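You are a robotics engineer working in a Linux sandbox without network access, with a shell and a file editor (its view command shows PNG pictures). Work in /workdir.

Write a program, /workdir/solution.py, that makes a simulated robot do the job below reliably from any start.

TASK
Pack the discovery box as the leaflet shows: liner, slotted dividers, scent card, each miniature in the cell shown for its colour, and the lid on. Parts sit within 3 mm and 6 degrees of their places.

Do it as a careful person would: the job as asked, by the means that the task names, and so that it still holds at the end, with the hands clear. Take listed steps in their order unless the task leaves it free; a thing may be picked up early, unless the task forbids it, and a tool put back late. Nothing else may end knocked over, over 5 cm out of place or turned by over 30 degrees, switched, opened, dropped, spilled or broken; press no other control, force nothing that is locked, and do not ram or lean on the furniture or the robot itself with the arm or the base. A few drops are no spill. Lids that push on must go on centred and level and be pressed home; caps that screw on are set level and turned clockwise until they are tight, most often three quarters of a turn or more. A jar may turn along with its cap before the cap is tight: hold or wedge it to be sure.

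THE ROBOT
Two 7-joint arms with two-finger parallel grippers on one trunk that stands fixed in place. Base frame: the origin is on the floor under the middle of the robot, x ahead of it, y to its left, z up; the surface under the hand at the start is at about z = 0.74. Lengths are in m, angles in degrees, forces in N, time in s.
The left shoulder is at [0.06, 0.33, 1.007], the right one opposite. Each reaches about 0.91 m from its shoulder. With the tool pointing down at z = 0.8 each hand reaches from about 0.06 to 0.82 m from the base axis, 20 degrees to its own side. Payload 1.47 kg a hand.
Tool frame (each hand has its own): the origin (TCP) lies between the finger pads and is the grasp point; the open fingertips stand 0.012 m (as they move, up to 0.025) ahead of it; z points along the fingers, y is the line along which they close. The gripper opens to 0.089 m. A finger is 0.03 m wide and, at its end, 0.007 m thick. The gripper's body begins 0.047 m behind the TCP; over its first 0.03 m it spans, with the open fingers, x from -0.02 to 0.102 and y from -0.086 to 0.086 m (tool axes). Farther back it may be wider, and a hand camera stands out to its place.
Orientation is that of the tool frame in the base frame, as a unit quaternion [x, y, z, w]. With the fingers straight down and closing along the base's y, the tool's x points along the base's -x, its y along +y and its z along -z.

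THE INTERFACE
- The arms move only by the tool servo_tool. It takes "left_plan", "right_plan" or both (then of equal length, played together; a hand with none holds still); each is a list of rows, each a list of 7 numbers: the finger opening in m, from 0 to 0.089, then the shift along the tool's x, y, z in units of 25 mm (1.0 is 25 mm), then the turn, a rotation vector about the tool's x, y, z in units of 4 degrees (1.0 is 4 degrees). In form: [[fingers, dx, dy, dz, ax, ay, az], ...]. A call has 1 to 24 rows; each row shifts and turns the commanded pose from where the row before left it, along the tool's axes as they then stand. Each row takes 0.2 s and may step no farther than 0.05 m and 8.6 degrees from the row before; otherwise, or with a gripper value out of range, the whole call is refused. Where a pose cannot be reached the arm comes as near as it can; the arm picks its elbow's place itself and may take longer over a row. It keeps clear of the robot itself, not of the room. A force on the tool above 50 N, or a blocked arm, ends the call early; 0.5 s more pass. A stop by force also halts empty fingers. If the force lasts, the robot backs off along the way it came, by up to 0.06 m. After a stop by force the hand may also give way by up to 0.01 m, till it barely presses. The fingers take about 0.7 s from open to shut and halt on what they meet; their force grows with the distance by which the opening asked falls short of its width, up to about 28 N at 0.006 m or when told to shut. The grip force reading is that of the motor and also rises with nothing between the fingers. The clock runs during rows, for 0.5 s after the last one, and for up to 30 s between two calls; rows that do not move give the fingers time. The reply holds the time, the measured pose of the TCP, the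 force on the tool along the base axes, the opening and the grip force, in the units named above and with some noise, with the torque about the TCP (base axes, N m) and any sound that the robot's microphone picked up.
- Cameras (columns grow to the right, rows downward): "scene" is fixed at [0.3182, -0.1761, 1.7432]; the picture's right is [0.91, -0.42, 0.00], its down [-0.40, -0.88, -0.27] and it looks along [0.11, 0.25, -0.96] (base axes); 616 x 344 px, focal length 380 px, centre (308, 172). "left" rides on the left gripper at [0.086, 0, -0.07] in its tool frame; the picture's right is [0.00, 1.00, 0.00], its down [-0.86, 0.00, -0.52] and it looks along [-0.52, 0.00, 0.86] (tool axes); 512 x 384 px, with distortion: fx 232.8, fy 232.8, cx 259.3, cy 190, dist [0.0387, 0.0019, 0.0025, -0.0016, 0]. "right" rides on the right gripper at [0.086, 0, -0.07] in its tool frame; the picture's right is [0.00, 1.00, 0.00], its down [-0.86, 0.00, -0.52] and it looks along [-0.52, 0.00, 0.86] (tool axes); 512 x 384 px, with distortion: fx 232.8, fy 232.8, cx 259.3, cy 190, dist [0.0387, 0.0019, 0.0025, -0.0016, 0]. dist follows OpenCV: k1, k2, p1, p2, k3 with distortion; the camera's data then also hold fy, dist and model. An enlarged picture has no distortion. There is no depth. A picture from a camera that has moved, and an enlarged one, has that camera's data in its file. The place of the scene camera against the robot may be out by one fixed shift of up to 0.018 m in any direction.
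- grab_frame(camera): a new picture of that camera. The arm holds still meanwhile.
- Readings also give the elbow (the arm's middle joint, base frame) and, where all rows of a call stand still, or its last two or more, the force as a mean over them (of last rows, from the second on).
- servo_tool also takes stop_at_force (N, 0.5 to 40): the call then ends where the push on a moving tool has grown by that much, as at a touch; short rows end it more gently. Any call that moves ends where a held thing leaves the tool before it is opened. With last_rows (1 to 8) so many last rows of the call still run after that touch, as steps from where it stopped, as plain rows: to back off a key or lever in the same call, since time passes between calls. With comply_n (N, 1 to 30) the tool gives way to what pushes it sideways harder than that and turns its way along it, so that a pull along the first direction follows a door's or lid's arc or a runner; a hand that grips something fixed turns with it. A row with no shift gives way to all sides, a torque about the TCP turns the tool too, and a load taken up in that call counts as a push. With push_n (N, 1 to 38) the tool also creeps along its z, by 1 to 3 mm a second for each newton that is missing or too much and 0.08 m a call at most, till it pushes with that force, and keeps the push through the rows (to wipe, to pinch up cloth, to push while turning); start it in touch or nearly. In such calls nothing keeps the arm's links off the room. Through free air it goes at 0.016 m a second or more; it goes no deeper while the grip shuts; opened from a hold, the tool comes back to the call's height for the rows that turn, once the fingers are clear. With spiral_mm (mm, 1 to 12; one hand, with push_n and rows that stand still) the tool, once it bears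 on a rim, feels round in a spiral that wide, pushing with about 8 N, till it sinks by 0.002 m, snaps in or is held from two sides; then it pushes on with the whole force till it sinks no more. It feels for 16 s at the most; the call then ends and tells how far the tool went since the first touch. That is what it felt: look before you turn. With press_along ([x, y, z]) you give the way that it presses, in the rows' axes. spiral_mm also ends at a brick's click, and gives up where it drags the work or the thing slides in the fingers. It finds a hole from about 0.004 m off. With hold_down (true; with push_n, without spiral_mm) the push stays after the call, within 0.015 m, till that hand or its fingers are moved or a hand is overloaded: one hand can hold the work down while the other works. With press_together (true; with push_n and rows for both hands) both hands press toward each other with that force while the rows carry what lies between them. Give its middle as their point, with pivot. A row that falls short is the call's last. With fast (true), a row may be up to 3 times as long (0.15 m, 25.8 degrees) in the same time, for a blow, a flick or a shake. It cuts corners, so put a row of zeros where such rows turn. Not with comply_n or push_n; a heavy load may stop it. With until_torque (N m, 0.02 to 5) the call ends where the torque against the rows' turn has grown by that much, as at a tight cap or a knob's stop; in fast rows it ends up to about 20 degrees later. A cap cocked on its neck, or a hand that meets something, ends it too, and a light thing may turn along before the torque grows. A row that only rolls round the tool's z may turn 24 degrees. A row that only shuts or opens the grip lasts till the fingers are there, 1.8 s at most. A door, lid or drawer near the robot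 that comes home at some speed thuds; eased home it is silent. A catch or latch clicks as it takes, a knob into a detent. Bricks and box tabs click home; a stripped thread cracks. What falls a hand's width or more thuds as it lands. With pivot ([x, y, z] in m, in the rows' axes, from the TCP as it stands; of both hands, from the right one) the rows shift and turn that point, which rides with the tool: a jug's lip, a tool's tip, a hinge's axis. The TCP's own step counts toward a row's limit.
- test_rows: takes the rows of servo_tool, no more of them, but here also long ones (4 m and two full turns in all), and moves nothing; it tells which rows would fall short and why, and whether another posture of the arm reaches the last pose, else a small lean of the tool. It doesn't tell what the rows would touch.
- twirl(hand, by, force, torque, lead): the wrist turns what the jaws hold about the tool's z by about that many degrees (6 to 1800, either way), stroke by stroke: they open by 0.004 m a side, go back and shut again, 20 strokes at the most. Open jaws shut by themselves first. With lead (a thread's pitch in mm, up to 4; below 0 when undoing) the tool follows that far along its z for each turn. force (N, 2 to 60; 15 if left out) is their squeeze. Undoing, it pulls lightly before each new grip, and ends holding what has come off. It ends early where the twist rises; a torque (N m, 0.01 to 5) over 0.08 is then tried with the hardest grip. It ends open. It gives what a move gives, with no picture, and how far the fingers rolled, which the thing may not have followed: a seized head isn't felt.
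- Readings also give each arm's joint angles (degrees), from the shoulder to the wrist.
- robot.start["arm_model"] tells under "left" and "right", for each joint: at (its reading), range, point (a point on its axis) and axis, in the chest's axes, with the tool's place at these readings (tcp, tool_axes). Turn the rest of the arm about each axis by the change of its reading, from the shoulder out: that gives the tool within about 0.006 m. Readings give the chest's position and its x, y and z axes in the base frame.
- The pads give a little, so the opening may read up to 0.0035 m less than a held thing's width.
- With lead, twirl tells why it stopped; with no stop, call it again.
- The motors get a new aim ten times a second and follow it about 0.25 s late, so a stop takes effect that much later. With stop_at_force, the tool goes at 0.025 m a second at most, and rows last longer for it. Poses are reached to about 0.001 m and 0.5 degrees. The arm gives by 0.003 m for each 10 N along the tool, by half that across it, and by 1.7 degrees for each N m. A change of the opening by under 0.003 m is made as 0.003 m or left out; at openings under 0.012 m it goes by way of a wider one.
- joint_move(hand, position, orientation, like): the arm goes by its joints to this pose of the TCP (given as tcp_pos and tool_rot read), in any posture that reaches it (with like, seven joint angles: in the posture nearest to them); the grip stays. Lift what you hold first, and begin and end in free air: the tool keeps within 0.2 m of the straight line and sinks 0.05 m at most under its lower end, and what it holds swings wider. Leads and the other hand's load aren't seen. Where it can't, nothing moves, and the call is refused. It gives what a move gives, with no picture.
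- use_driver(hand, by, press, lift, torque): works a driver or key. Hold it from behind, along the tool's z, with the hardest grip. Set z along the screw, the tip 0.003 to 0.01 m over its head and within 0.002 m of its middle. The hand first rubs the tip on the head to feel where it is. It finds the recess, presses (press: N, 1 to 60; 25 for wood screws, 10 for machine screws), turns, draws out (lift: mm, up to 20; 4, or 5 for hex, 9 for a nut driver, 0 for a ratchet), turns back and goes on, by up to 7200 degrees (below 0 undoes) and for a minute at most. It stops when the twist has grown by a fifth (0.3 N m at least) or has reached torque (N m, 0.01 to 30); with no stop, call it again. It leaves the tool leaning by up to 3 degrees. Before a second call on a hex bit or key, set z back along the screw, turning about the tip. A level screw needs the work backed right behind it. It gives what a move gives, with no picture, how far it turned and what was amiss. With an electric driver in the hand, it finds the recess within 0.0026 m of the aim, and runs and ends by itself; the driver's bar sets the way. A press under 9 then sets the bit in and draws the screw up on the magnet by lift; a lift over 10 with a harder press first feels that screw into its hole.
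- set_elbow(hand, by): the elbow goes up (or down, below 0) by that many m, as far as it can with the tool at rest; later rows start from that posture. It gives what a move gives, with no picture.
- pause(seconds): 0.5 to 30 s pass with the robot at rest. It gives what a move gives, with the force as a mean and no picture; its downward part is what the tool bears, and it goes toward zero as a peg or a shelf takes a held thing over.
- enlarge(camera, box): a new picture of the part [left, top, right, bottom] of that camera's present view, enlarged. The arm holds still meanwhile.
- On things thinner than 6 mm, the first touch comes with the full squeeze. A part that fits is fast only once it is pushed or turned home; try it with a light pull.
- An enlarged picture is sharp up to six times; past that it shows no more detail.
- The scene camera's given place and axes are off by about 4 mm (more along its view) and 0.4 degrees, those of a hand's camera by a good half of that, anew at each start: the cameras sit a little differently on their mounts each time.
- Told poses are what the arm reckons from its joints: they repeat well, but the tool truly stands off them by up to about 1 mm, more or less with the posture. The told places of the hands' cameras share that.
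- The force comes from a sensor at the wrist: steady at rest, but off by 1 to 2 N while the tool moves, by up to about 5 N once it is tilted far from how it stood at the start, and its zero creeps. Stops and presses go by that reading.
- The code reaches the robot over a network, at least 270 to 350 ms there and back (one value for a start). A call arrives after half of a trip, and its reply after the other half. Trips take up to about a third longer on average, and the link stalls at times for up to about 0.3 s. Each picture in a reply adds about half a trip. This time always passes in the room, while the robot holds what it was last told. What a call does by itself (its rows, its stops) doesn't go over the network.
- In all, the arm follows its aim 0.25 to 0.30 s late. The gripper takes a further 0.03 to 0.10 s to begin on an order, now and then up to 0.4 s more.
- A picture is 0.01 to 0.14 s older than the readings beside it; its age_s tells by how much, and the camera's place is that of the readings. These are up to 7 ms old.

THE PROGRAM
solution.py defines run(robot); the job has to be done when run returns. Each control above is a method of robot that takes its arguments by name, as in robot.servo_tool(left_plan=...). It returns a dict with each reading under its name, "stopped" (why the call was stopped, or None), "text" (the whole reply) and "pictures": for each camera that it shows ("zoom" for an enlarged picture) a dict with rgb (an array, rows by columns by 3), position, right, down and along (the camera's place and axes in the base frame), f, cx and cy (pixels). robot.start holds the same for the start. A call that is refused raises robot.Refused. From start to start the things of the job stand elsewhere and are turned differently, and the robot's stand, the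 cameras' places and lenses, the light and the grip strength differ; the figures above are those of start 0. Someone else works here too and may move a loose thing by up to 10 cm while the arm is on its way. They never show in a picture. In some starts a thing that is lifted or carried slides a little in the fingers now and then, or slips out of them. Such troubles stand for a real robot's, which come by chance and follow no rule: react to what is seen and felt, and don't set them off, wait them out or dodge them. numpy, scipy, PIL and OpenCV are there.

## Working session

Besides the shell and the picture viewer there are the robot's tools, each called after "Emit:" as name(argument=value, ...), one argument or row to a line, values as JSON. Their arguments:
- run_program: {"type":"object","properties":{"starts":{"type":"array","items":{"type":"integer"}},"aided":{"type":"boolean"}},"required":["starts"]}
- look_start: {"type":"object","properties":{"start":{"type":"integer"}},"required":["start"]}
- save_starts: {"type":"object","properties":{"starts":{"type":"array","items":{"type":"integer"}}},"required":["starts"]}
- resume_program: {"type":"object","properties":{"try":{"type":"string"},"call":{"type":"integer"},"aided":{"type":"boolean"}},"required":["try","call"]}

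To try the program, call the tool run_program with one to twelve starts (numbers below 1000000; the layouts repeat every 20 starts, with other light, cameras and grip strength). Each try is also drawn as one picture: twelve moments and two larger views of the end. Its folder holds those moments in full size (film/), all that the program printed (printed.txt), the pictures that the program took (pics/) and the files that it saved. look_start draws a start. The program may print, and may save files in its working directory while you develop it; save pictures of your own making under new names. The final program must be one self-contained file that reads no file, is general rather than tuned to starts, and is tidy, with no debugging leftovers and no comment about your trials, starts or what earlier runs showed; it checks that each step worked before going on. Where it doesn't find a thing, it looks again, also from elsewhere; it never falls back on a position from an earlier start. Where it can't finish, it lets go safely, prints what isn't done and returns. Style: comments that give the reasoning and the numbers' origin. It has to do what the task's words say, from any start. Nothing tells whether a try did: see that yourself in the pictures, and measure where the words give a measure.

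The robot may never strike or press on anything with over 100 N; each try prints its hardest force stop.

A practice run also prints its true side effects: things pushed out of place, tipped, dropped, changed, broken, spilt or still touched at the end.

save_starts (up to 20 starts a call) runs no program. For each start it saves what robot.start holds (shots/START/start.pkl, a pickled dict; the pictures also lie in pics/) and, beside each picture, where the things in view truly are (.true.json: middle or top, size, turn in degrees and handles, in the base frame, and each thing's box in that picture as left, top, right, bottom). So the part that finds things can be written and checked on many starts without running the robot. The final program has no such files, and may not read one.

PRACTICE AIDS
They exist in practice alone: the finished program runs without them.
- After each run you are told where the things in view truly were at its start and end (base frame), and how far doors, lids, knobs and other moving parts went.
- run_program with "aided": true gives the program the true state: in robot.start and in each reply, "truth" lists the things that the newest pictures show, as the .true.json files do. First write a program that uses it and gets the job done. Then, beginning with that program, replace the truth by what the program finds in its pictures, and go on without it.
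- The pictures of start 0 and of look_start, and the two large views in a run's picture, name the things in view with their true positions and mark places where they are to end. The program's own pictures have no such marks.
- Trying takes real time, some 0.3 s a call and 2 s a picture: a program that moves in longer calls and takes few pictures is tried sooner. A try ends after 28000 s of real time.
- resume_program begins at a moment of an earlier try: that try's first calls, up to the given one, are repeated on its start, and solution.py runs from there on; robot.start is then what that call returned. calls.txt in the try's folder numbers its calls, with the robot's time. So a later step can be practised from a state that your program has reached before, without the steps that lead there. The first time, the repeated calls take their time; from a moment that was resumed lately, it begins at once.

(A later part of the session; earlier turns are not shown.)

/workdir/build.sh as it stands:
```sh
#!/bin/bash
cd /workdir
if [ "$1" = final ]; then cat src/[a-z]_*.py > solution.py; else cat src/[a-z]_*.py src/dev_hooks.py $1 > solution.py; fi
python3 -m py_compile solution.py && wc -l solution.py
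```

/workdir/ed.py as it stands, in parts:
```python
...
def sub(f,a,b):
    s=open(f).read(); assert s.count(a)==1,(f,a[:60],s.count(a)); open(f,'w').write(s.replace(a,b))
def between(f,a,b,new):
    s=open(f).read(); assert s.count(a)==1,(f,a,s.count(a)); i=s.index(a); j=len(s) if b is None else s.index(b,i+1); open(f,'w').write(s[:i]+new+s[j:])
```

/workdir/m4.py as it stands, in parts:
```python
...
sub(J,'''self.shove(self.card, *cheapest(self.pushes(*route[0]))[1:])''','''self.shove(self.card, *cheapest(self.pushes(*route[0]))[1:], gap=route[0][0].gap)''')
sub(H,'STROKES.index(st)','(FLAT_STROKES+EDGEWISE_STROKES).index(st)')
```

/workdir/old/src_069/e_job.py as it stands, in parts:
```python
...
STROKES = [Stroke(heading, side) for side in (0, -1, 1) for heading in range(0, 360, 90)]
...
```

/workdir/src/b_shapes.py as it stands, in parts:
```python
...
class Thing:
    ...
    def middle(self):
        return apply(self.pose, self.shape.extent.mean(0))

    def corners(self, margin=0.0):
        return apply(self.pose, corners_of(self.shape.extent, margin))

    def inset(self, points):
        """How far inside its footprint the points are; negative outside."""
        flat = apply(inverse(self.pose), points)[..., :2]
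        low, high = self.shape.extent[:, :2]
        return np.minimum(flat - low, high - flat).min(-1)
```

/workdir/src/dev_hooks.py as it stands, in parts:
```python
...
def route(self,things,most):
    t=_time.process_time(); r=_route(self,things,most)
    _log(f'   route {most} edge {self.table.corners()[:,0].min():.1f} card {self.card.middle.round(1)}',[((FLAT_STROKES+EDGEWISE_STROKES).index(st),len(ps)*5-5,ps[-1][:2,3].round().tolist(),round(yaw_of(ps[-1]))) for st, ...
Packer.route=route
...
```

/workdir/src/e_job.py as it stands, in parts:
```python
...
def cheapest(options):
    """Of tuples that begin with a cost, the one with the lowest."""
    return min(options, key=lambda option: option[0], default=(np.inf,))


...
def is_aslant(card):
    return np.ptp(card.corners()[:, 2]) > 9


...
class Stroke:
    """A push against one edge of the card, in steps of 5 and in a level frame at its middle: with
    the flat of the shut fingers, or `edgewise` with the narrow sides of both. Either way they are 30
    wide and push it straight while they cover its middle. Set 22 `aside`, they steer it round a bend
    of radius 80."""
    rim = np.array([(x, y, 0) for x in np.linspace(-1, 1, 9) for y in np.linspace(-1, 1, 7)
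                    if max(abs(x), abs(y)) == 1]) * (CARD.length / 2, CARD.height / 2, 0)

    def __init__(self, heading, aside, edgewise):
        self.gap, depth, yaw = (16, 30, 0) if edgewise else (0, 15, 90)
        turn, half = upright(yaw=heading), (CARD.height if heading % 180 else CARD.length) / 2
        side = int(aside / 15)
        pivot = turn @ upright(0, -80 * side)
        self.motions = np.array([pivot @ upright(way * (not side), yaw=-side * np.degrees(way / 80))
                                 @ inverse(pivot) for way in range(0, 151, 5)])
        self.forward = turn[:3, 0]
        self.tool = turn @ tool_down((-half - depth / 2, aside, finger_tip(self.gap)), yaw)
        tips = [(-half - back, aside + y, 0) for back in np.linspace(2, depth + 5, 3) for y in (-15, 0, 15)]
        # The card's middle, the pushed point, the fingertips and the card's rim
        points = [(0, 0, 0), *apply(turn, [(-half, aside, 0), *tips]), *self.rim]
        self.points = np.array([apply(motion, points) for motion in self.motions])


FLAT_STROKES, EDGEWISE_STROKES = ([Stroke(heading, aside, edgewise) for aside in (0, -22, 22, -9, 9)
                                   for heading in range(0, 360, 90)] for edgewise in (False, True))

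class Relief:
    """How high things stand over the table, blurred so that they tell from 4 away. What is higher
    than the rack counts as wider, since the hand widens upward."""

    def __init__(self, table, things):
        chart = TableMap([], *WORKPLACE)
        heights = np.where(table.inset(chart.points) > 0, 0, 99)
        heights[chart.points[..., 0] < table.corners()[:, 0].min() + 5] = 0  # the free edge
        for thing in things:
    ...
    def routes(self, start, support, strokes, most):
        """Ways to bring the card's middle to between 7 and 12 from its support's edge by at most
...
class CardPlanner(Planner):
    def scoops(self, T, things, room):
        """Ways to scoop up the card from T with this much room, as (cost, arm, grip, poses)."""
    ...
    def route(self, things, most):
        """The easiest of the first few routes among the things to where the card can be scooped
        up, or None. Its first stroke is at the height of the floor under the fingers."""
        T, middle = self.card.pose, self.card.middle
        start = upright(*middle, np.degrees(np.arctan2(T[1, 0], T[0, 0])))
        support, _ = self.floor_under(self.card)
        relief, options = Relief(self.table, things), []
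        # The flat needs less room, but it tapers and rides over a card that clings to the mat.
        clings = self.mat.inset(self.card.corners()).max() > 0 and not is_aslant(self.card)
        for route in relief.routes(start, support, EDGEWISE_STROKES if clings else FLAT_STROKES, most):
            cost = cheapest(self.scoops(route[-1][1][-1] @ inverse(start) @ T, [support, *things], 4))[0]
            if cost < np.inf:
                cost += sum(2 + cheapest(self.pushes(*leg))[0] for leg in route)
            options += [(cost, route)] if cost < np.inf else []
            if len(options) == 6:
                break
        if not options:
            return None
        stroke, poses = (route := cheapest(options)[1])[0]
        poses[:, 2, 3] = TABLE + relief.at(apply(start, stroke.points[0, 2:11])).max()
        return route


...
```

View /workdir/runs/078_start1002/film.png

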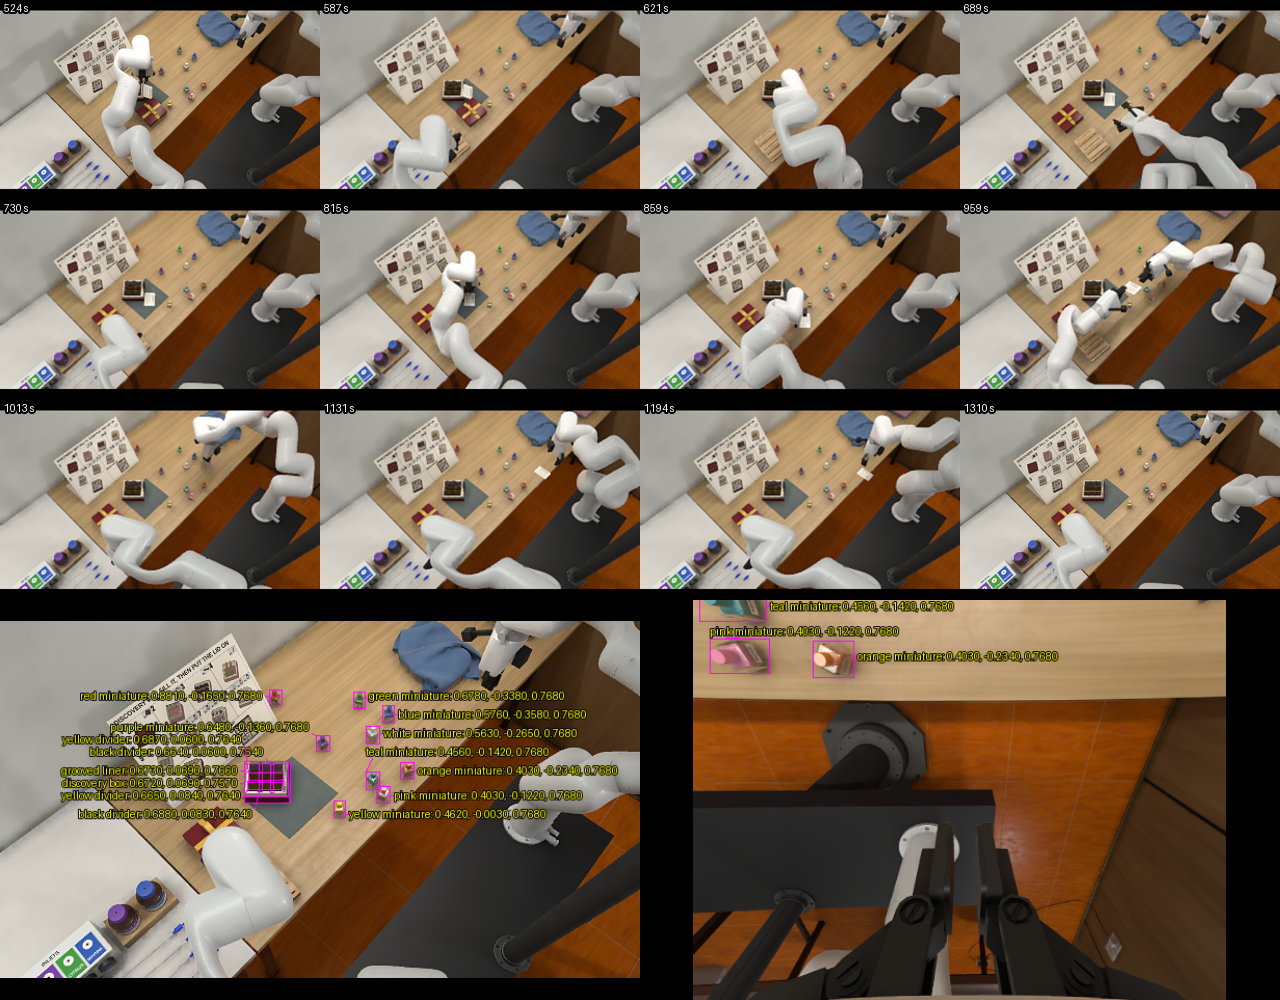

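```bash
cd /workdir && sed -n '/^scoop left/,/^rescue_card/p' runs/078_start1002/log.txt | cut -c1-260 | head -30; sed -n 456,625p src/e_job.py
```

```text
scoop left   c118 j=[129, -78, -74, 140, -70, 91, -90] [348.9 100.4 867.6 yaw -0.2 tilt 0.2]
   feel l 835>776 short=0.0 err=[0.8, 0.1, -0.4] dF=[-0.1, 0.2, -0.3] dQ=[-0.05, 0.01, -0.01] gap=27.9 c122
   feel l 776>755 short=0.0 err=[0.5, -0.2, -0.8] dF=[-0.2, 0.1, 0.2] dQ=[0.01, 0.02, 0.01] gap=27.9 c123
hand_over left  c125 j=[92, -55, -95, 164, -46, 18, 40] [334.5 118.0 830.5 yaw 179.5 tilt 41.8]
   feel r 950>950 short=0.0 err=[-0.3, 0.2, 0.0] dF=[0.0, -0.2, -0.2] dQ=[-0.03, 0.01, -0.0] gap=16.0 c131
line_up right  c134 j=[106, -105, -101, 143, -32, 21, -145] [449.3 -42.0 950.1 yaw -90.2 tilt 89.9]
   joint_move [-13.6, -39.5, -0.8, 135.6, -0.4, 83.9, -14.0] [0.3299, 0.4005, 1.0597] c137
>> Trouble: the right hand did not arrive (179 mm short).
put_aside right c142 j=[175, -62, -99, 63, 119, -94, -91] [526.8 -115.3 954.1 yaw 148.3 tilt 0.4]
set_down right  c142 j=[175, -62, -99, 63, 119, -94, -91] [526.8 -115.3 954.1 yaw 148.3 tilt 0.4]
   feel r 881>826 short=0.0 err=[-0.5, 0.0, -0.2] dF=[0.2, 0.2, 0.2] dQ=[-0.02, -0.03, 0.0] gap=1.1 c144
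   feel r 826>802 short=11.9 err=[-1.1, -0.5, 11.9] dF=[-0.1, -0.2, 0.1] dQ=[0.02, 0.01, 0.0] gap=1.1 c145
locate_fallen scent card  c147
examine_fallen scent card   c147
   joint_move [-14.0, -39.6, -0.2, 135.7, -0.3, 83.8, -14.0] [0.3299, -0.3998, 1.0603] c149
   loose009 Plate m=1.00 n=164 [486.1 -429.0 741.2 yaw -61.9 tilt 89.9] d=[0.0, 0.0, 0.0, 0.0, -0.0, -0.0] merit 1.13 mid [ 486. -400.  741.] slots 0.00
   heading -0.47
   TRUE [([0.486, -0.4, 0.741], 0.0, 90)]
rescue_card c156
def leaves_top_free(plate, grip):
    """Whether the other hand can get at the upper edge of a plate that is held by this grip."""
    return any(hands_fit(grip, plate.span(grip) + 8, other, 16) for other in plate.top_grips())


class Planner(Lookout):
    """Choosing the arm, the grip and the way round in which a part goes into its seat."""

    def best_seat(self, arm, shape, grip, seat):
        """The easiest of a seat's equal turns for a grip, as (strain, turned seat)."""
        options = []
        for k in range(shape.symmetry):
            turned = seat @ upright(yaw=360 * k / shape.symmetry)
            cost = self.strain(arm, self.base.pose @ turned @ grip)
            if isinstance(shape, Miniature):
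                # Next to the card there is room only for fingers that close along it.
                across = abs((turned @ grip)[1, 1])
                cost += np.inf if seat[1, 3] > 30 and across > 0.3 else across * (1 - across) * 4
            options.append((cost, turned))
        return cheapest(options)

    def direct_plans(self, thing, T, seat):
        """All ways to take a thing from T to a seat in one go, as (cost, arm, grip)."""
        for arm, lean in itertools.product(self.arms, thing.shape.leans):
            for grip in thing.shape.grips(lean) if lean <= thing.shape.seating_lean else ():
                cost = self.effort(arm, thing, T, grip)
                if cost < np.inf:
                    yield cost + self.best_seat(arm, thing.shape, grip, seat)[0] + (lean / 10) ** 2, arm, grip

    def free_spots(self, thing, count):
        """Places of bare wood with room for a thing and the fingers; those first that both arms
        reach well."""
        room = np.linalg.norm(np.ptp(thing.shape.extent, axis=0)) / 2 + 22
        spots = self.bare[self.table.inset(self.bare) > room]
        for other in self.around(thing):
            spots = spots[other.inset(spots) < -room]
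        chosen = []
        for spot in spots[np.argsort(np.linalg.norm(spots - (450, 0, TABLE), axis=1))]:
            if len(chosen) < count and all(np.linalg.norm(spot - other) > 60 for other in chosen):
                chosen.append(spot)
        return chosen

    def relay_plans(self, thing, grips, attitudes, onward):
        """Ways to set a thing down on a free spot for a new grip, as (cost, arm, grip, place).
        onward(place) is what the rest will cost from there."""
        picks = sorted(((self.effort(arm, thing, thing.pose, grip) + extra, arm, grip)
                        for arm in self.arms for extra, grip in grips), key=lambda pick: pick[0])
        for spot, heading in itertools.product(self.free_spots(thing, 10), range(0, 360, 45)):
            for equals in attitudes:
                places = [upright(*spot, heading) @ attitude for attitude in equals]
                cost, *plan = cheapest((cost + self.effort(arm, thing, place, grip), arm, grip, place)
                                       for cost, arm, grip in picks[:24] if cost < np.inf
                                       for place in places)
                if cost < np.inf:
                    yield cost + onward(places[0]), *plan

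    def meetings(self, giver, taker, seat):
        """Ways for the taker to get the giver's plate, as (cost, giver's pose, taker's pose). The
        hands meet in front of the robot, each pointing away from its own side. A hand that does
        not reach the seat only holds the plate for the other one to take it anew."""
        shape, held = giver.load.shape, inverse(giver.load.local)
        grips = ([grip for grip in shape.top_grips() if self.best_seat(taker, shape, grip, seat)[0] < np.inf]
                 or [grip for grip in shape.fallen_grips()
                     if shape.span(grip) == shape.width and leaves_top_free(shape, grip)])
        for grip in grips:
            if not hands_fit(held, shape.span(held) + 8, grip, 16):
                continue
            apart = unit(grip[:3, 2] - held[:3, 2])
            aligned = np.eye(4)
            aligned[:3, :3] = Rotation.align_vectors([giver.mirror * Y], [apart])[0].as_matrix()
            for yaw, pitch in itertools.product(range(-60, 61, 30), range(0, 360, 20)):
                T = (upright(450, 0, TABLE + 210, yaw) @ pose(turn=(0, pitch, 0)) @ aligned
                     @ pose(-shape.extent.mean(0)))
                hands = (giver, T @ held), (taker, T @ grip)
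                yield (sum(self.strain(arm, tool) + (1 + tool[2, 2]) ** 2 for arm, tool in hands)
                       + abs(grip[0, 3]) / 20 + abs(yaw) / 100, T @ held, T @ grip)

    def fallen_plans(self, plate, T, seat):
        """Ways to take up a plate that has fallen to T, as (cost, arm, grip). A grip that does not
        do for the seat costs a hand-over."""
        shape = plate.shape
        return [(self.effort(arm, plate, T, grip)
                 + (self.best_seat(arm, shape, grip, seat)[0] if shape.suits(grip) else 3), arm, grip)
                for grip in shape.fallen_grips() if shape.suits(grip) or leaves_top_free(shape, grip)
                for arm in self.arms]

    def is_caught(self, divider):
        """Whether it leans from a slot on the plate in the next one: by 61 degrees, give or take
        12, and within its play along the slot."""
        T = inverse(self.rack.pose) @ divider.pose
        return (self.floor_under(divider)[0] is self.rack and abs(T[0, 0]) > 0.99
                and 0.29 < abs(T[2, 2]) < 0.66 and abs(T[0, 3]) < 4.5)

    def shifts(self, divider, seat):
        """Ways to push a fallen divider along its length, as (cost, arm, tool poses). That brings
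        one end clear of a neighbour that leaves the fingers no room. They start 3 behind its other
        end, on the same floor, and its middle stays 10 or more from that floor's edge. Caught in
        a slot it takes the rack along, which has to stay within 50 of its place."""
        T, half, (floor, level) = divider.pose, divider.shape.length / 2, self.floor_under(divider)
        others = [other for other in self.around(divider) if other is not floor]
        if abs(T[2, 0]) > 0.1 or abs(T[2, 2]) > 0.9 or abs(divider.corners()[:, 2].min() - level) > 5:
            return
        for turn, length in itertools.product((0, 180), (20, 30, 45)):
            frame = upright(*divider.middle[:2], level, np.degrees(np.arctan2(T[1, 0], T[0, 0])) + turn)
            push = length * frame[:3, 0]
            end = pose(push) @ T
            if (floor.inset(apply(frame, [(-half - 6, 0, 0), (length + 10, 0, 0)])).min() < 0
                    or (floor is self.rack and np.linalg.norm(floor.middle + push - self.rack_place) > 48)
                    or any(other.distance(apply(end, divider.shape.grid(0))) < -1.5 for other in others)):
                continue
            onward = 1 + cheapest(self.fallen_plans(divider, end, seat))[0]
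            for aside, yaw, arm in itertools.product((0, -7, 7, -11, 11), (90, 270), self.arms):
                tools = [frame @ tool_down((way - half - 7.5, aside, finger_tip(0)), yaw)
                         for way in (-3, *range(0, length + 1, 5))]
                hand = np.vstack([apply(tool, hand_points(0)) for tool in tools])
                room = min(other.distance(hand) for other in others)
                if room > 3:
                    strain = max(self.strain(arm, tools[k]) for k in (0, -1))
                    yield onward + strain + 3 / room + abs(aside) / 20, arm, tools

    def plan(self, thing, seat):
        """Which arm takes a thing by which grip, and the place on the table where it has to be
        set down for a new grip (None if it can go straight to its seat)."""
        shape = thing.shape
        if thing in self.plates and thing.carrier is None:
            plans = [(*plan, None) for plan in self.fallen_plans(thing, thing.pose, seat)]
        elif isinstance(shape, Miniature) and tilt_of(thing.pose) > 12:
            # It is stood up at once if a grip allows that, else first laid down a better way round.
            def onward(place):
                return 0 if tilt_of(place) < 1 else 4 + min(
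                    self.effort(arm, thing, place, grip) for arm in self.arms
                    for grip in shape.fallen_grips() if grip[2, 2] < -0.5)
            plans = list(self.relay_plans(
                thing, [(0, grip) for grip in shape.fallen_grips()],
                [[np.eye(4)], [shape.lying @ upright(yaw=90 * k) for k in range(4)]], onward))
        else:
            plans = [(*plan, None) for plan in self.direct_plans(thing, thing.pose, seat)]
            if cheapest(plans)[0] > 2.5 and not isinstance(shape, Plate):
                @cache
                def from_spot(x, y):
                    return 2 + cheapest(self.direct_plans(thing, upright(x, y, TABLE), seat))[0]
                plans += self.relay_plans(
                    thing, [(lean / 50, grip) for lean in shape.leans for grip in shape.grips(lean)],
                    [[np.eye(4)]], lambda place: from_spot(*place[:2, 3]))
        cost, *plan = cheapest(plans)
        if cost == np.inf:
            raise Lost(f"the {thing.name} is out of reach")
        return plan

    def likely_arms(self, thing, seat):
        """The arms, the one that will probably take the thing first."""
        plans = list(self.direct_plans(thing, thing.pose, seat))
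        return sorted(self.arms, key=lambda arm: min(
            [cost for cost, by, _ in plans if by is arm]
            + [9 + np.linalg.norm(thing.pose[:3, 3] - arm.shoulder)]))


# ---------------------------------------------------------------- a card that has fallen flat
# It cannot be pinched by its edges. It is pushed along until it stands out over the edge of the
# rack or the table, and there a finger gets under it.

# At this slant the gripper's body clears the table, and at this gap the upper finger the card.
SCOOP_SLANT, SCOOP_GAP = 48, 28
SCOOP_GRIPS = [upright(yaw=side) @ CARD.pinch((x, 0, z), 0, lean) @ upright(yaw=turn)
               for x, z, lean in ((0, 46, 0), (26, 46, 0), (0, 12, 180), (32, 12, 180),
                                  (30.5, 12, 90), (30.5, 29, 90), (30.5, 46, 90))
               for side in (0, 180) for turn in (0, 180)]  # each 12 over one of its edges


def lies_flat(thing):
```

```bash
cd /workdir && sed -n 968,1215p src/e_job.py
```

```text
            else:
                break
            self.measure_flat_card()
        raise Lost("the scent card lies flat and cannot be pushed to an edge")

    def line_up(self, arm, seat, doubtful):
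        """Hover over the seat and measure both it and the load. Returns the seat as it is used."""
        thing, shape = arm.load, arm.load.shape
        for _ in range(3):
            cost, turned = self.best_seat(arm, shape, inverse(thing.local), seat)
            if cost == np.inf:
                raise Trouble(f"the seat of the {thing.name} is out of this hand's reach")

            def hover():  # 10 over the card's top
                foot = self.base.pose @ turned
                return raised(foot, TABLE + 72 - foot[2, 3]) @ inverse(thing.local)
            self.go(arm, hover() @ pose(shape.peek))
            arm.settle()
            result, view = self.fit_base(arm)
            # A poor fit is only believed where it agrees with what was known.
            if result.matched > (0.6 if is_near(result.pose, self.base.pose, 2.5, 2) else 0.8):
                self.base.pose = result.pose
                self.measure_held(arm, view if shape.wide else self.view_of_load(arm), doubtful)
                arm.move(hover())
                return turned
            self.locate(self.base, self.arms)
        raise Trouble(f"the {self.base.name} does not show under the {thing.name}")

    def lower(self, arm, home):
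        """Feel down along the seat's own axis; a box with one corner on the mat leans by over a
        degree. Returns how far above home the load has stopped."""
        shape, axis = arm.load.shape, self.base.pose[:3, 2]
        stop = shape.stop_short(inverse(arm.load.local))

        def at(height):
            return pose(height * axis) @ home

        def height():
            return (arm.pose[:3, 3] - home[:3, 3]) @ axis

        def tipped(unloaded):
            """If only the liner's far wall meets the rim, 1.6 N tip it in the fingers. That is too
            little for a stop, but shows in the mean force at rest."""
            arm.settle()
            return arm.force[2] - unloaded[2] > 1
        arm.move(at(shape.mouth + 10))
        arm.settle()
        unloaded = arm.force
        if arm.feel_to(at(shape.mouth - 6), 4, 0.8) or (arm.load is self.liner and tipped(unloaded)):
            return height()
        if arm.feel_to(at(max(stop, 4)), 5, 2) < 1.5:
            for force in (shape.push, shape.push + 3):
                if height() > stop + 2:
                    arm.feel_to(at(stop or -6), force, 0.7)
        return height()

    def insert(self, arm, seat):
        """Set the load into its seat, and let go if it has got there."""
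        thing, shape = arm.load, arm.load.shape
        for attempt, nudge in enumerate(NUDGES * (1.5 if shape.wide else 1)):
            if attempt % 4 == 3:  # the load may hide the very edge that would show the error
                self.locate(self.base, self.arms)
            turned = self.line_up(arm, seat, doubtful=attempt > 1)
            height = self.lower(arm, self.base.pose @ turned @ inverse(thing.local) @ upright(*nudge))
            # What is well in is pushed the rest of the way: if it were wedged, pulling it out
            # would lift its seat. The mat lies 4 under the box's floor, so without a floor the
            # box has been moved.
            if -3 < height < max(shape.loose, 2.5) and (shape.wide or self.fit_base(arm)[0].matched > 0.6):
                self.release(arm, self.base)
                thing.local = turned
                if shape.loose and height > 2:
                    self.press(arm, thing, height)
                return
            # A slide in the fingers runs nearly along the camera's line of sight and is easily
            # missed, but where the load has met the rim or the floor tells how low it hangs.
            slid = height - shape.mouth if height > shape.mouth - 3.5 else height if height < 14 else 0
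            thing.pose = raised(thing.pose, -slid)
            arm.feel_to(pose((shape.mouth + 10 + slid - height) * self.base.pose[:3, 2]) @ arm.aim, 10, 4)
        raise Trouble(f"the {thing.name} does not go in")

    def press(self, arm, thing, height):
        """Push a thing home with shut fingers, harder if it stays more than 2 proud."""
        grip = min(thing.shape.grips(0), key=lambda grip: sum(difference(thing.pose @ grip, arm.aim)))
        T = raised(thing.pose @ grip, thing.shape.reach_down(grip))
        for force in (5, 10, 15):
            arm.move(raised(T, height + 12), opening=0)
            arm.feel_to(raised(T, -6), force, 1)
            height = arm.pose[2, 3] - T[2, 3]
            arm.move(raised(T, height + 30))
            if height < 2:
                break
        if not -3 < height < 15:  # it is not in its seat, or only loosely
            thing.ride_on(None)
            raise Trouble(f"the {thing.name} has not gone home")
        if height > 2.5:
            raise Lost(f"the {thing.name} is stuck {height:.0f} mm proud")

    def is_seated(self, shape, T, seat):
        """Whether T is within 2.5 mm and 5 degrees of a seat, one way round or another."""
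        return any(is_near(T, self.base.pose @ seat @ upright(yaw=turn), 2.5, 5)
                   for turn in range(0, 360, 360 // shape.symmetry))

    def fetch(self, thing, seat):
        """Find a thing and take it, with a grip that will do for its seat. Returns the arm, or
        None if the thing is found in its seat."""
        for _ in range(5):
            arms = self.likely_arms(thing, seat)
            if thing.carrier is self.rack:
                self.locate_in_rack(thing, arms)
            elif isinstance(thing.shape, Miniature):
                self.locate_miniature(thing, arms)
            elif thing.settled and thing not in self.plates:
                self.locate(thing, arms)
            else:
                self.locate_fallen(thing, seat)
            if self.is_seated(thing.shape, thing.pose, seat):
                thing.ride_on(self.base)
                return None
            # A card that leans where no hand gets at its faces is pushed free like a flat one.
            if thing is self.card and thing.carrier is None and (
                    lies_flat(thing) or cheapest(self.fallen_plans(thing, thing.pose, seat))[0] > 15):
                return self.rescue_card()
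            if thing.shape.slotted and thing.carrier is None:
                if self.is_caught(thing):
                    self.unhook(thing)
                    continue
                cost, *shift = cheapest(self.shifts(thing, seat))
                if cost < cheapest(self.fallen_plans(thing, thing.pose, seat))[0]:
                    self.shove(thing, *shift)
                    continue
            arm, grip, place = self.plan(thing, seat)
            self.pick(arm, thing, grip)
            if place is None:
                return arm
            self.set_down(arm, place)
        raise Trouble(f"the {thing.name} gives no grip that suits its seat")

    def pack(self, thing, seat):
        """Fetch a thing and set it into its seat, starting afresh after each trouble."""
        for _ in range(8):
            try:
                for arm in self.arms:
                    # A plate is hard to pick up again, but an arm only unwinds with an empty hand.
                    if arm.load and (arm.load not in self.plates or arm.twist > 150):
                        self.put_aside(arm)
                arm = thing.carrier if thing.carrier in self.arms else self.fetch(thing, seat)
                for _ in range(2):
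                    if arm and thing in self.plates and not thing.shape.suits(inverse(thing.local)):
                        arm = self.hand_over(arm, seat)
                if arm:
                    self.insert(arm, seat)
                return
            except Lost:
                raise
            except Trouble as trouble:
                print(f"Trouble: {trouble}.")
        raise Lost(f"the {thing.name} could not be packed")

    def prepare(self):
        """Find everything, read the leaflet and calibrate. Returns the cells' colours."""
        for arm in self.arms[::-1]:
            self.park(arm)
        if self.survey() and self.survey(40) and (missing := self.survey(-40)):
            raise Lost(f"not found: {', '.join(missing)}")
        colours = insist(self.read_leaflet)
        for arm in self.arms[::-1]:
            insist(self.calibrate, arm)
        return colours

    def check_cells(self, colours):
        """Look into the box and pack again any miniature whose cap does not show in its cell."""
        views = self.look_round(self.liner.middle + 30 * Z, 230, 70, 3)
        for colour, cell in zip(colours, CELLS):
            thing = self.miniatures[colour]
            if cap_shows(views, colour, thing.pose) < 0.5:
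                print(f"The {thing.name} does not show in its cell; looking again.")
                thing.ride_on(None)
                self.pack(thing, upright(*cell))

    def pack_level(self, thing, seat):
        """Pack the liner or the lid and look at it. Either only gets down and lies level if all
        its walls have gone past the rim below, and then it is centred to 1."""
        self.pack(thing, seat)
        result = fit(self.look_round(thing.middle, 250, 85, 2), thing.shape, thing.pose, thing.shape.spread)
        off = inverse(self.base.pose @ seat) @ result.pose
        if result.matched < 0.75 or not -4 < off[2, 3] < 3 or tilt_of(off) > 2:
            thing.ride_on(None)
            raise Trouble(f"the {thing.name} does not show in its place")

    def work(self):
        colours = self.prepare()
        insist(self.locate, self.box, self.arms)
        # The box takes the liner either way round; the card's side goes where it is easy to reach.
        seats = [upright(yaw=yaw) @ upright(0, -Liner.offset, Box.floor) for yaw in (0, 180)]
        insist(self.pack_level, self.liner, min(seats, key=lambda seat: min(
            self.strain(self.left, self.box.pose @ seat @ upright(0, 56) @ grip)
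            for grip in CARD.grips(0))))
        # From now on the liner is what is measured, and the box goes with it.
        self.liner.ride_on(None)
        self.box.ride_on(self.liner)
        self.base = self.liner
        # Once filled it hides its pocket, so it is taken not to turn by more than 45 degrees.
        self.liner.shape.guesses = (0,)
        self.liner.shape.turns = yaw_of(self.liner.pose) + np.arange(-44, 45, 4)
        half = Liner.pitch / 2
        seats = (upright(0, half), upright(0, -half), upright(half, yaw=90), upright(-half, yaw=90),
                 upright(0, np.mean(Liner.pocket)))
        for plate, seat in zip(self.plates, seats):
            self.pack(plate, seat)
        for colour, cell in zip(colours, CELLS):
            self.pack(self.miniatures[colour], upright(*cell))
        self.check_cells(colours)
        insist(self.pack_level, self.lid, upright(0, Liner.offset, Box.height - Box.floor))

    def unpacked(self):
        liner = [] if self.base is self.liner else [self.liner]
        return liner + [thing for thing in (*self.plates, *self.miniatures.values(), self.lid)
                        if thing.carrier is not self.liner]

    def withdraw(self):
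        """Leave with empty hands, well clear of everything. A load that no spot takes is lowered
        until it touches, and let go there."""
        for arm in sorted(self.arms, key=lambda arm: not arm.load):
            with contextlib.suppress(Trouble):
                if arm.load:
                    insist(self.put_aside, arm)
            with contextlib.suppress(Trouble):
                if arm.load:
                    arm.feel_to(raised(arm.aim, TABLE - arm.aim[2, 3]), 4, 4)
                    self.release(arm, None)
                self.park(arm)


def run(robot):
    packer = Packer(robot)
    try:
        packer.work()
        print("The box is packed and closed.")
    except (Trouble, robot.Refused) as trouble:
        names = ", ".join(thing.name for thing in packer.unpacked())
        print(f"Not done: {trouble}." + (f" Not packed: {names}." if names else ""))
    packer.withdraw()
```

```bash
cd /workdir && cat > m5.py <<'EOF'
from ed import *
between(J,'''    """A push against one edge of the card''','''    rim = np.array(''','''    """A push against one edge of the card, in steps of 5 and in a level frame at its middle:
    `edgewise` with the narrow sides of both fingers, or with the flat of the shut ones, which needs
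    less room but tapers and may ride over it. Either way they are 30 wide and push it straight while
    they cover its middle. Set 22 `aside`, they steer it round a bend of radius 80."""
''')
between(J,'FLAT_STROKES, EDGEWISE_STROKES = ','class Relief','''STROKES = [Stroke(heading, aside, edgewise) for edgewise in (True, False)
           for aside in (0, -22, 22, -9, 9) for heading in range(0, 360, 90)]


''')
between(J,'        # The flat needs less room','            cost = cheapest(self.scoops(route[-1]','''        # The mat grips it so well that the flat of the fingers always rides over it.
        clings = self.mat.inset(self.card.corners()).max() > 0 and not is_aslant(self.card)
        strokes = [stroke for stroke in STROKES if stroke.gap or not clings]
        for route in relief.routes(start, support, strokes, most):
''')
sub(H,'(FLAT_STROKES+EDGEWISE_STROKES).index(st)','STROKES.index(st)')
EOF
cat ed.py; python3 m5.py; sed -n 648,676p src/e_job.py; sed -n 752,780p src/e_job.py; awk 'length>110' src/[a-z]_*.py; cat drop4.py; cat runs/070_start10*/printed.txt | head -30
```

```text
V='src/c_vision.py'; S='src/b_shapes.py'; J='src/e_job.py'; A='src/d_arm.py'; G='src/a_geom.py'; H='src/dev_hooks.py'
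def sub(f,a,b):
    s=open(f).read(); assert s.count(a)==1,(f,a[:60],s.count(a)); open(f,'w').write(s.replace(a,b))
def between(f,a,b,new):
    s=open(f).read(); assert s.count(a)==1,(f,a,s.count(a)); i=s.index(a); j=len(s) if b is None else s.index(b,i+1); open(f,'w').write(s[:i]+new+s[j:])
class Stroke:
    """A push against one edge of the card, in steps of 5 and in a level frame at its middle:
    `edgewise` with the narrow sides of both fingers, or with the flat of the shut ones, which needs
    less room but tapers and may ride over it. Either way they are 30 wide and push it straight while
    they cover its middle. Set 22 `aside`, they steer it round a bend of radius 80."""
    rim = np.array([(x, y, 0) for x in np.linspace(-1, 1, 9) for y in np.linspace(-1, 1, 7)
                    if max(abs(x), abs(y)) == 1]) * (CARD.length / 2, CARD.height / 2, 0)

    def __init__(self, heading, aside, edgewise):
        self.gap, depth, yaw = (16, 30, 0) if edgewise else (0, 15, 90)
        turn, half = upright(yaw=heading), (CARD.height if heading % 180 else CARD.length) / 2
        side = int(aside / 15)
        pivot = turn @ upright(0, -80 * side)
        self.motions = np.array([pivot @ upright(way * (not side), yaw=-side * np.degrees(way / 80))
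                                 @ inverse(pivot) for way in range(0, 151, 5)])
        self.forward = turn[:3, 0]
        self.tool = turn @ tool_down((-half - depth / 2, aside, finger_tip(self.gap)), yaw)
        tips = [(-half - back, aside + y, 0) for back in np.linspace(2, depth + 5, 3) for y in (-15, 0, 15)]
        # The card's middle, the pushed point, the fingertips and the card's rim
        points = [(0, 0, 0), *apply(turn, [(-half, aside, 0), *tips]), *self.rim]
        self.points = np.array([apply(motion, points) for motion in self.motions])


STROKES = [Stroke(heading, aside, edgewise) for edgewise in (True, False)
           for aside in (0, -22, 22, -9, 9) for heading in range(0, 360, 90)]


class Relief:
    """How high things stand over the table, blurred so that they tell from 4 away. What is higher

    def route(self, things, most):
        """The easiest of the first few routes among the things to where the card can be scooped
        up, or None. Its first stroke is at the height of the floor under the fingers."""
        T, middle = self.card.pose, self.card.middle
        start = upright(*middle, np.degrees(np.arctan2(T[1, 0], T[0, 0])))
        support, _ = self.floor_under(self.card)
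        relief, options = Relief(self.table, things), []
        # The mat grips it so well that the flat of the fingers always rides over it.
        clings = self.mat.inset(self.card.corners()).max() > 0 and not is_aslant(self.card)
        strokes = [stroke for stroke in STROKES if stroke.gap or not clings]
        for route in relief.routes(start, support, strokes, most):
            cost = cheapest(self.scoops(route[-1][1][-1] @ inverse(start) @ T, [support, *things], 4))[0]
            if cost < np.inf:
                cost += sum(2 + cheapest(self.pushes(*leg))[0] for leg in route)
            options += [(cost, route)] if cost < np.inf else []
            if len(options) == 6:
                break
        if not options:
            return None
        stroke, poses = (route := cheapest(options)[1])[0]
        poses[:, 2, 3] = TABLE + relief.at(apply(start, stroke.points[0, 2:11])).max()
        return route


# ---------------------------------------------------------------- the job

# The seats leave 0.5 to 1 of play, about what the arm errs by: where it is blocked, try beside.
# The camera is least sure along the tool's x, so that way comes first.


# ======================= practice: drop things on purpose
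def _drop(self,arm,seat,rng,frac=None):
    th=arm.load
    cost,turned=self.best_seat(arm,th.shape,inverse(th.local),seat)
    foot=self.base.pose@turned; goal=raised(foot,TABLE+72-foot[2,3])@inverse(th.local)
    for o in self.arms:
        if o is not arm: self.park(o)
    poses=[]; start=arm.aim; roll=arm.joints[6]
    for g in [raised(T,max(CARRY-T[2,3],0)) for T in (arm.aim,goal)]+[goal@pose(th.shape.peek)]:
        more,roll=arm.path(start,g,roll,30); poses+=more; start=g
    k=int(rng.integers(3,len(poses))); k0=k; n=len(poses)
    w=arm.gap; arm.load=None
    try:
        if k>20: arm.play(poses[:k-20]); poses=poses[k-20:]; k=20
        rows=[]; before=arm.aim
        for i,T in enumerate(poses[:k+3]):
            st=inverse(before)@T; rows.append([float(v) for v in (0 if i<k else (w+14)/1000,*st[:3,3]/25,*turn_of(st)/4)]); before=T
        arm.reading=arm.robot.servo_tool(**{arm.side+'_plan':rows}); arm.aim=arm.pose; arm.grip(w+14); arm.move(raised(arm.aim,20)); arm.grip(0)
    finally: arm.load=th
    _log(f'DROP {th.name} at {fmt(arm.pose)} k={k0}/{n}')
    arm.check_load()

_D={'done':set()}
def _state(self,name,thing,seat):
    pickle.dump(dict(name=thing.name,seat=seat,call=_CALL[0],last=thing.pose,base=self.base.name,table=(self.table.pose,self.table.shape.extent),bare=self.bare,mounts=[a.mount_error for a in self.arms],things={t.name:(t.pose,getattr(t.carrier,'name',None)) for t in self.things if t.known},start=self.left.robot.start),open(name,'wb'))
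_insert=Packer.insert
def insert(self,arm,seat):
    th=arm.load; rng=_D.setdefault('rng',np.random.default_rng(int(abs(self.box.pose[0,3])*1000)))
    if th.name not in _D['done']:
        _D['done'].add(th.name)
        if rng.random()<ODDS.get(type(th.shape).__name__ if th.shape is not CARD else 'Card',0):
            try: _drop(self,arm,seat,rng)
            finally: _state(self,f'state{_CALL[0]}.pkl',th,seat)
    return _insert(self,arm,seat)
Packer.insert=insert
_pack=Packer.pack
def pack(self,thing,seat):
    if isinstance(thing.shape,Miniature) and 'Miniature' not in ODDS: return
    if thing.shape is CARD:
        try: return _pack(self,thing,seat)
        except Lost as e: print('card given up',e); return
    return _pack(self,thing,seat)
Packer.pack=pack
_cc=Packer.check_cells
Packer.check_cells=lambda self,c:_cc(self,c) if 'Miniature' in ODDS else None
_ef=Packer.examine_fallen
def examine_fallen(self,thing,*a):
    r=_ef(self,thing,*a)
    _log('   TRUE',[(t['centre'],t['yaw'],t['tilt']) for t in _TRUTH[0] or [] if t['name'].split()[-2:]==thing.name.split()[-2:] or (thing.name in('lid','liner') and thing.name in t['name'])])
    return r
Packer.examine_fallen=examine_fallen
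ODDS=dict(Card=1)
Trouble: the scent card slipped out of the fingers.
The box is packed and closed.
Trouble: the scent card slipped out of the fingers.
Trouble: the scent card slipped out of the fingers.
Trouble: the fingers met something above the scent card.
Trouble: the fingers met something above the scent card.
Trouble: the fingers met something above the scent card.
Trouble: the fingers met something above the scent card.
Trouble: the fingers met something above the scent card.
Trouble: the fingers met something above the scent card.
card given up the scent card could not be packed
The box is packed and closed.
Trouble: the scent card slipped out of the fingers.
Trouble: the scent card has not gone where it was pushed.
Trouble: the fingers missed the scent card.
Trouble: the fingers missed the scent card.
Trouble: the fingers missed the scent card.
Trouble: the fingers missed the scent card.
Trouble: the fingers missed the scent card.
Trouble: the fingers missed the scent card.
card given up the scent card could not be packed
The box is packed and closed.
Trouble: the scent card slipped out of the fingers.
The fingers did not get under the scent card.
The fingers did not get under the scent card.
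The fingers did not get under the scent card.
The fingers did not get under the scent card.
The fingers did not get under the scent card.
The fingers did not get under the scent card.
The fingers did not get under the scent card.
```

```bash
cd /workdir && ./build.sh drop4.py
```

```text
2754 solution.py
```

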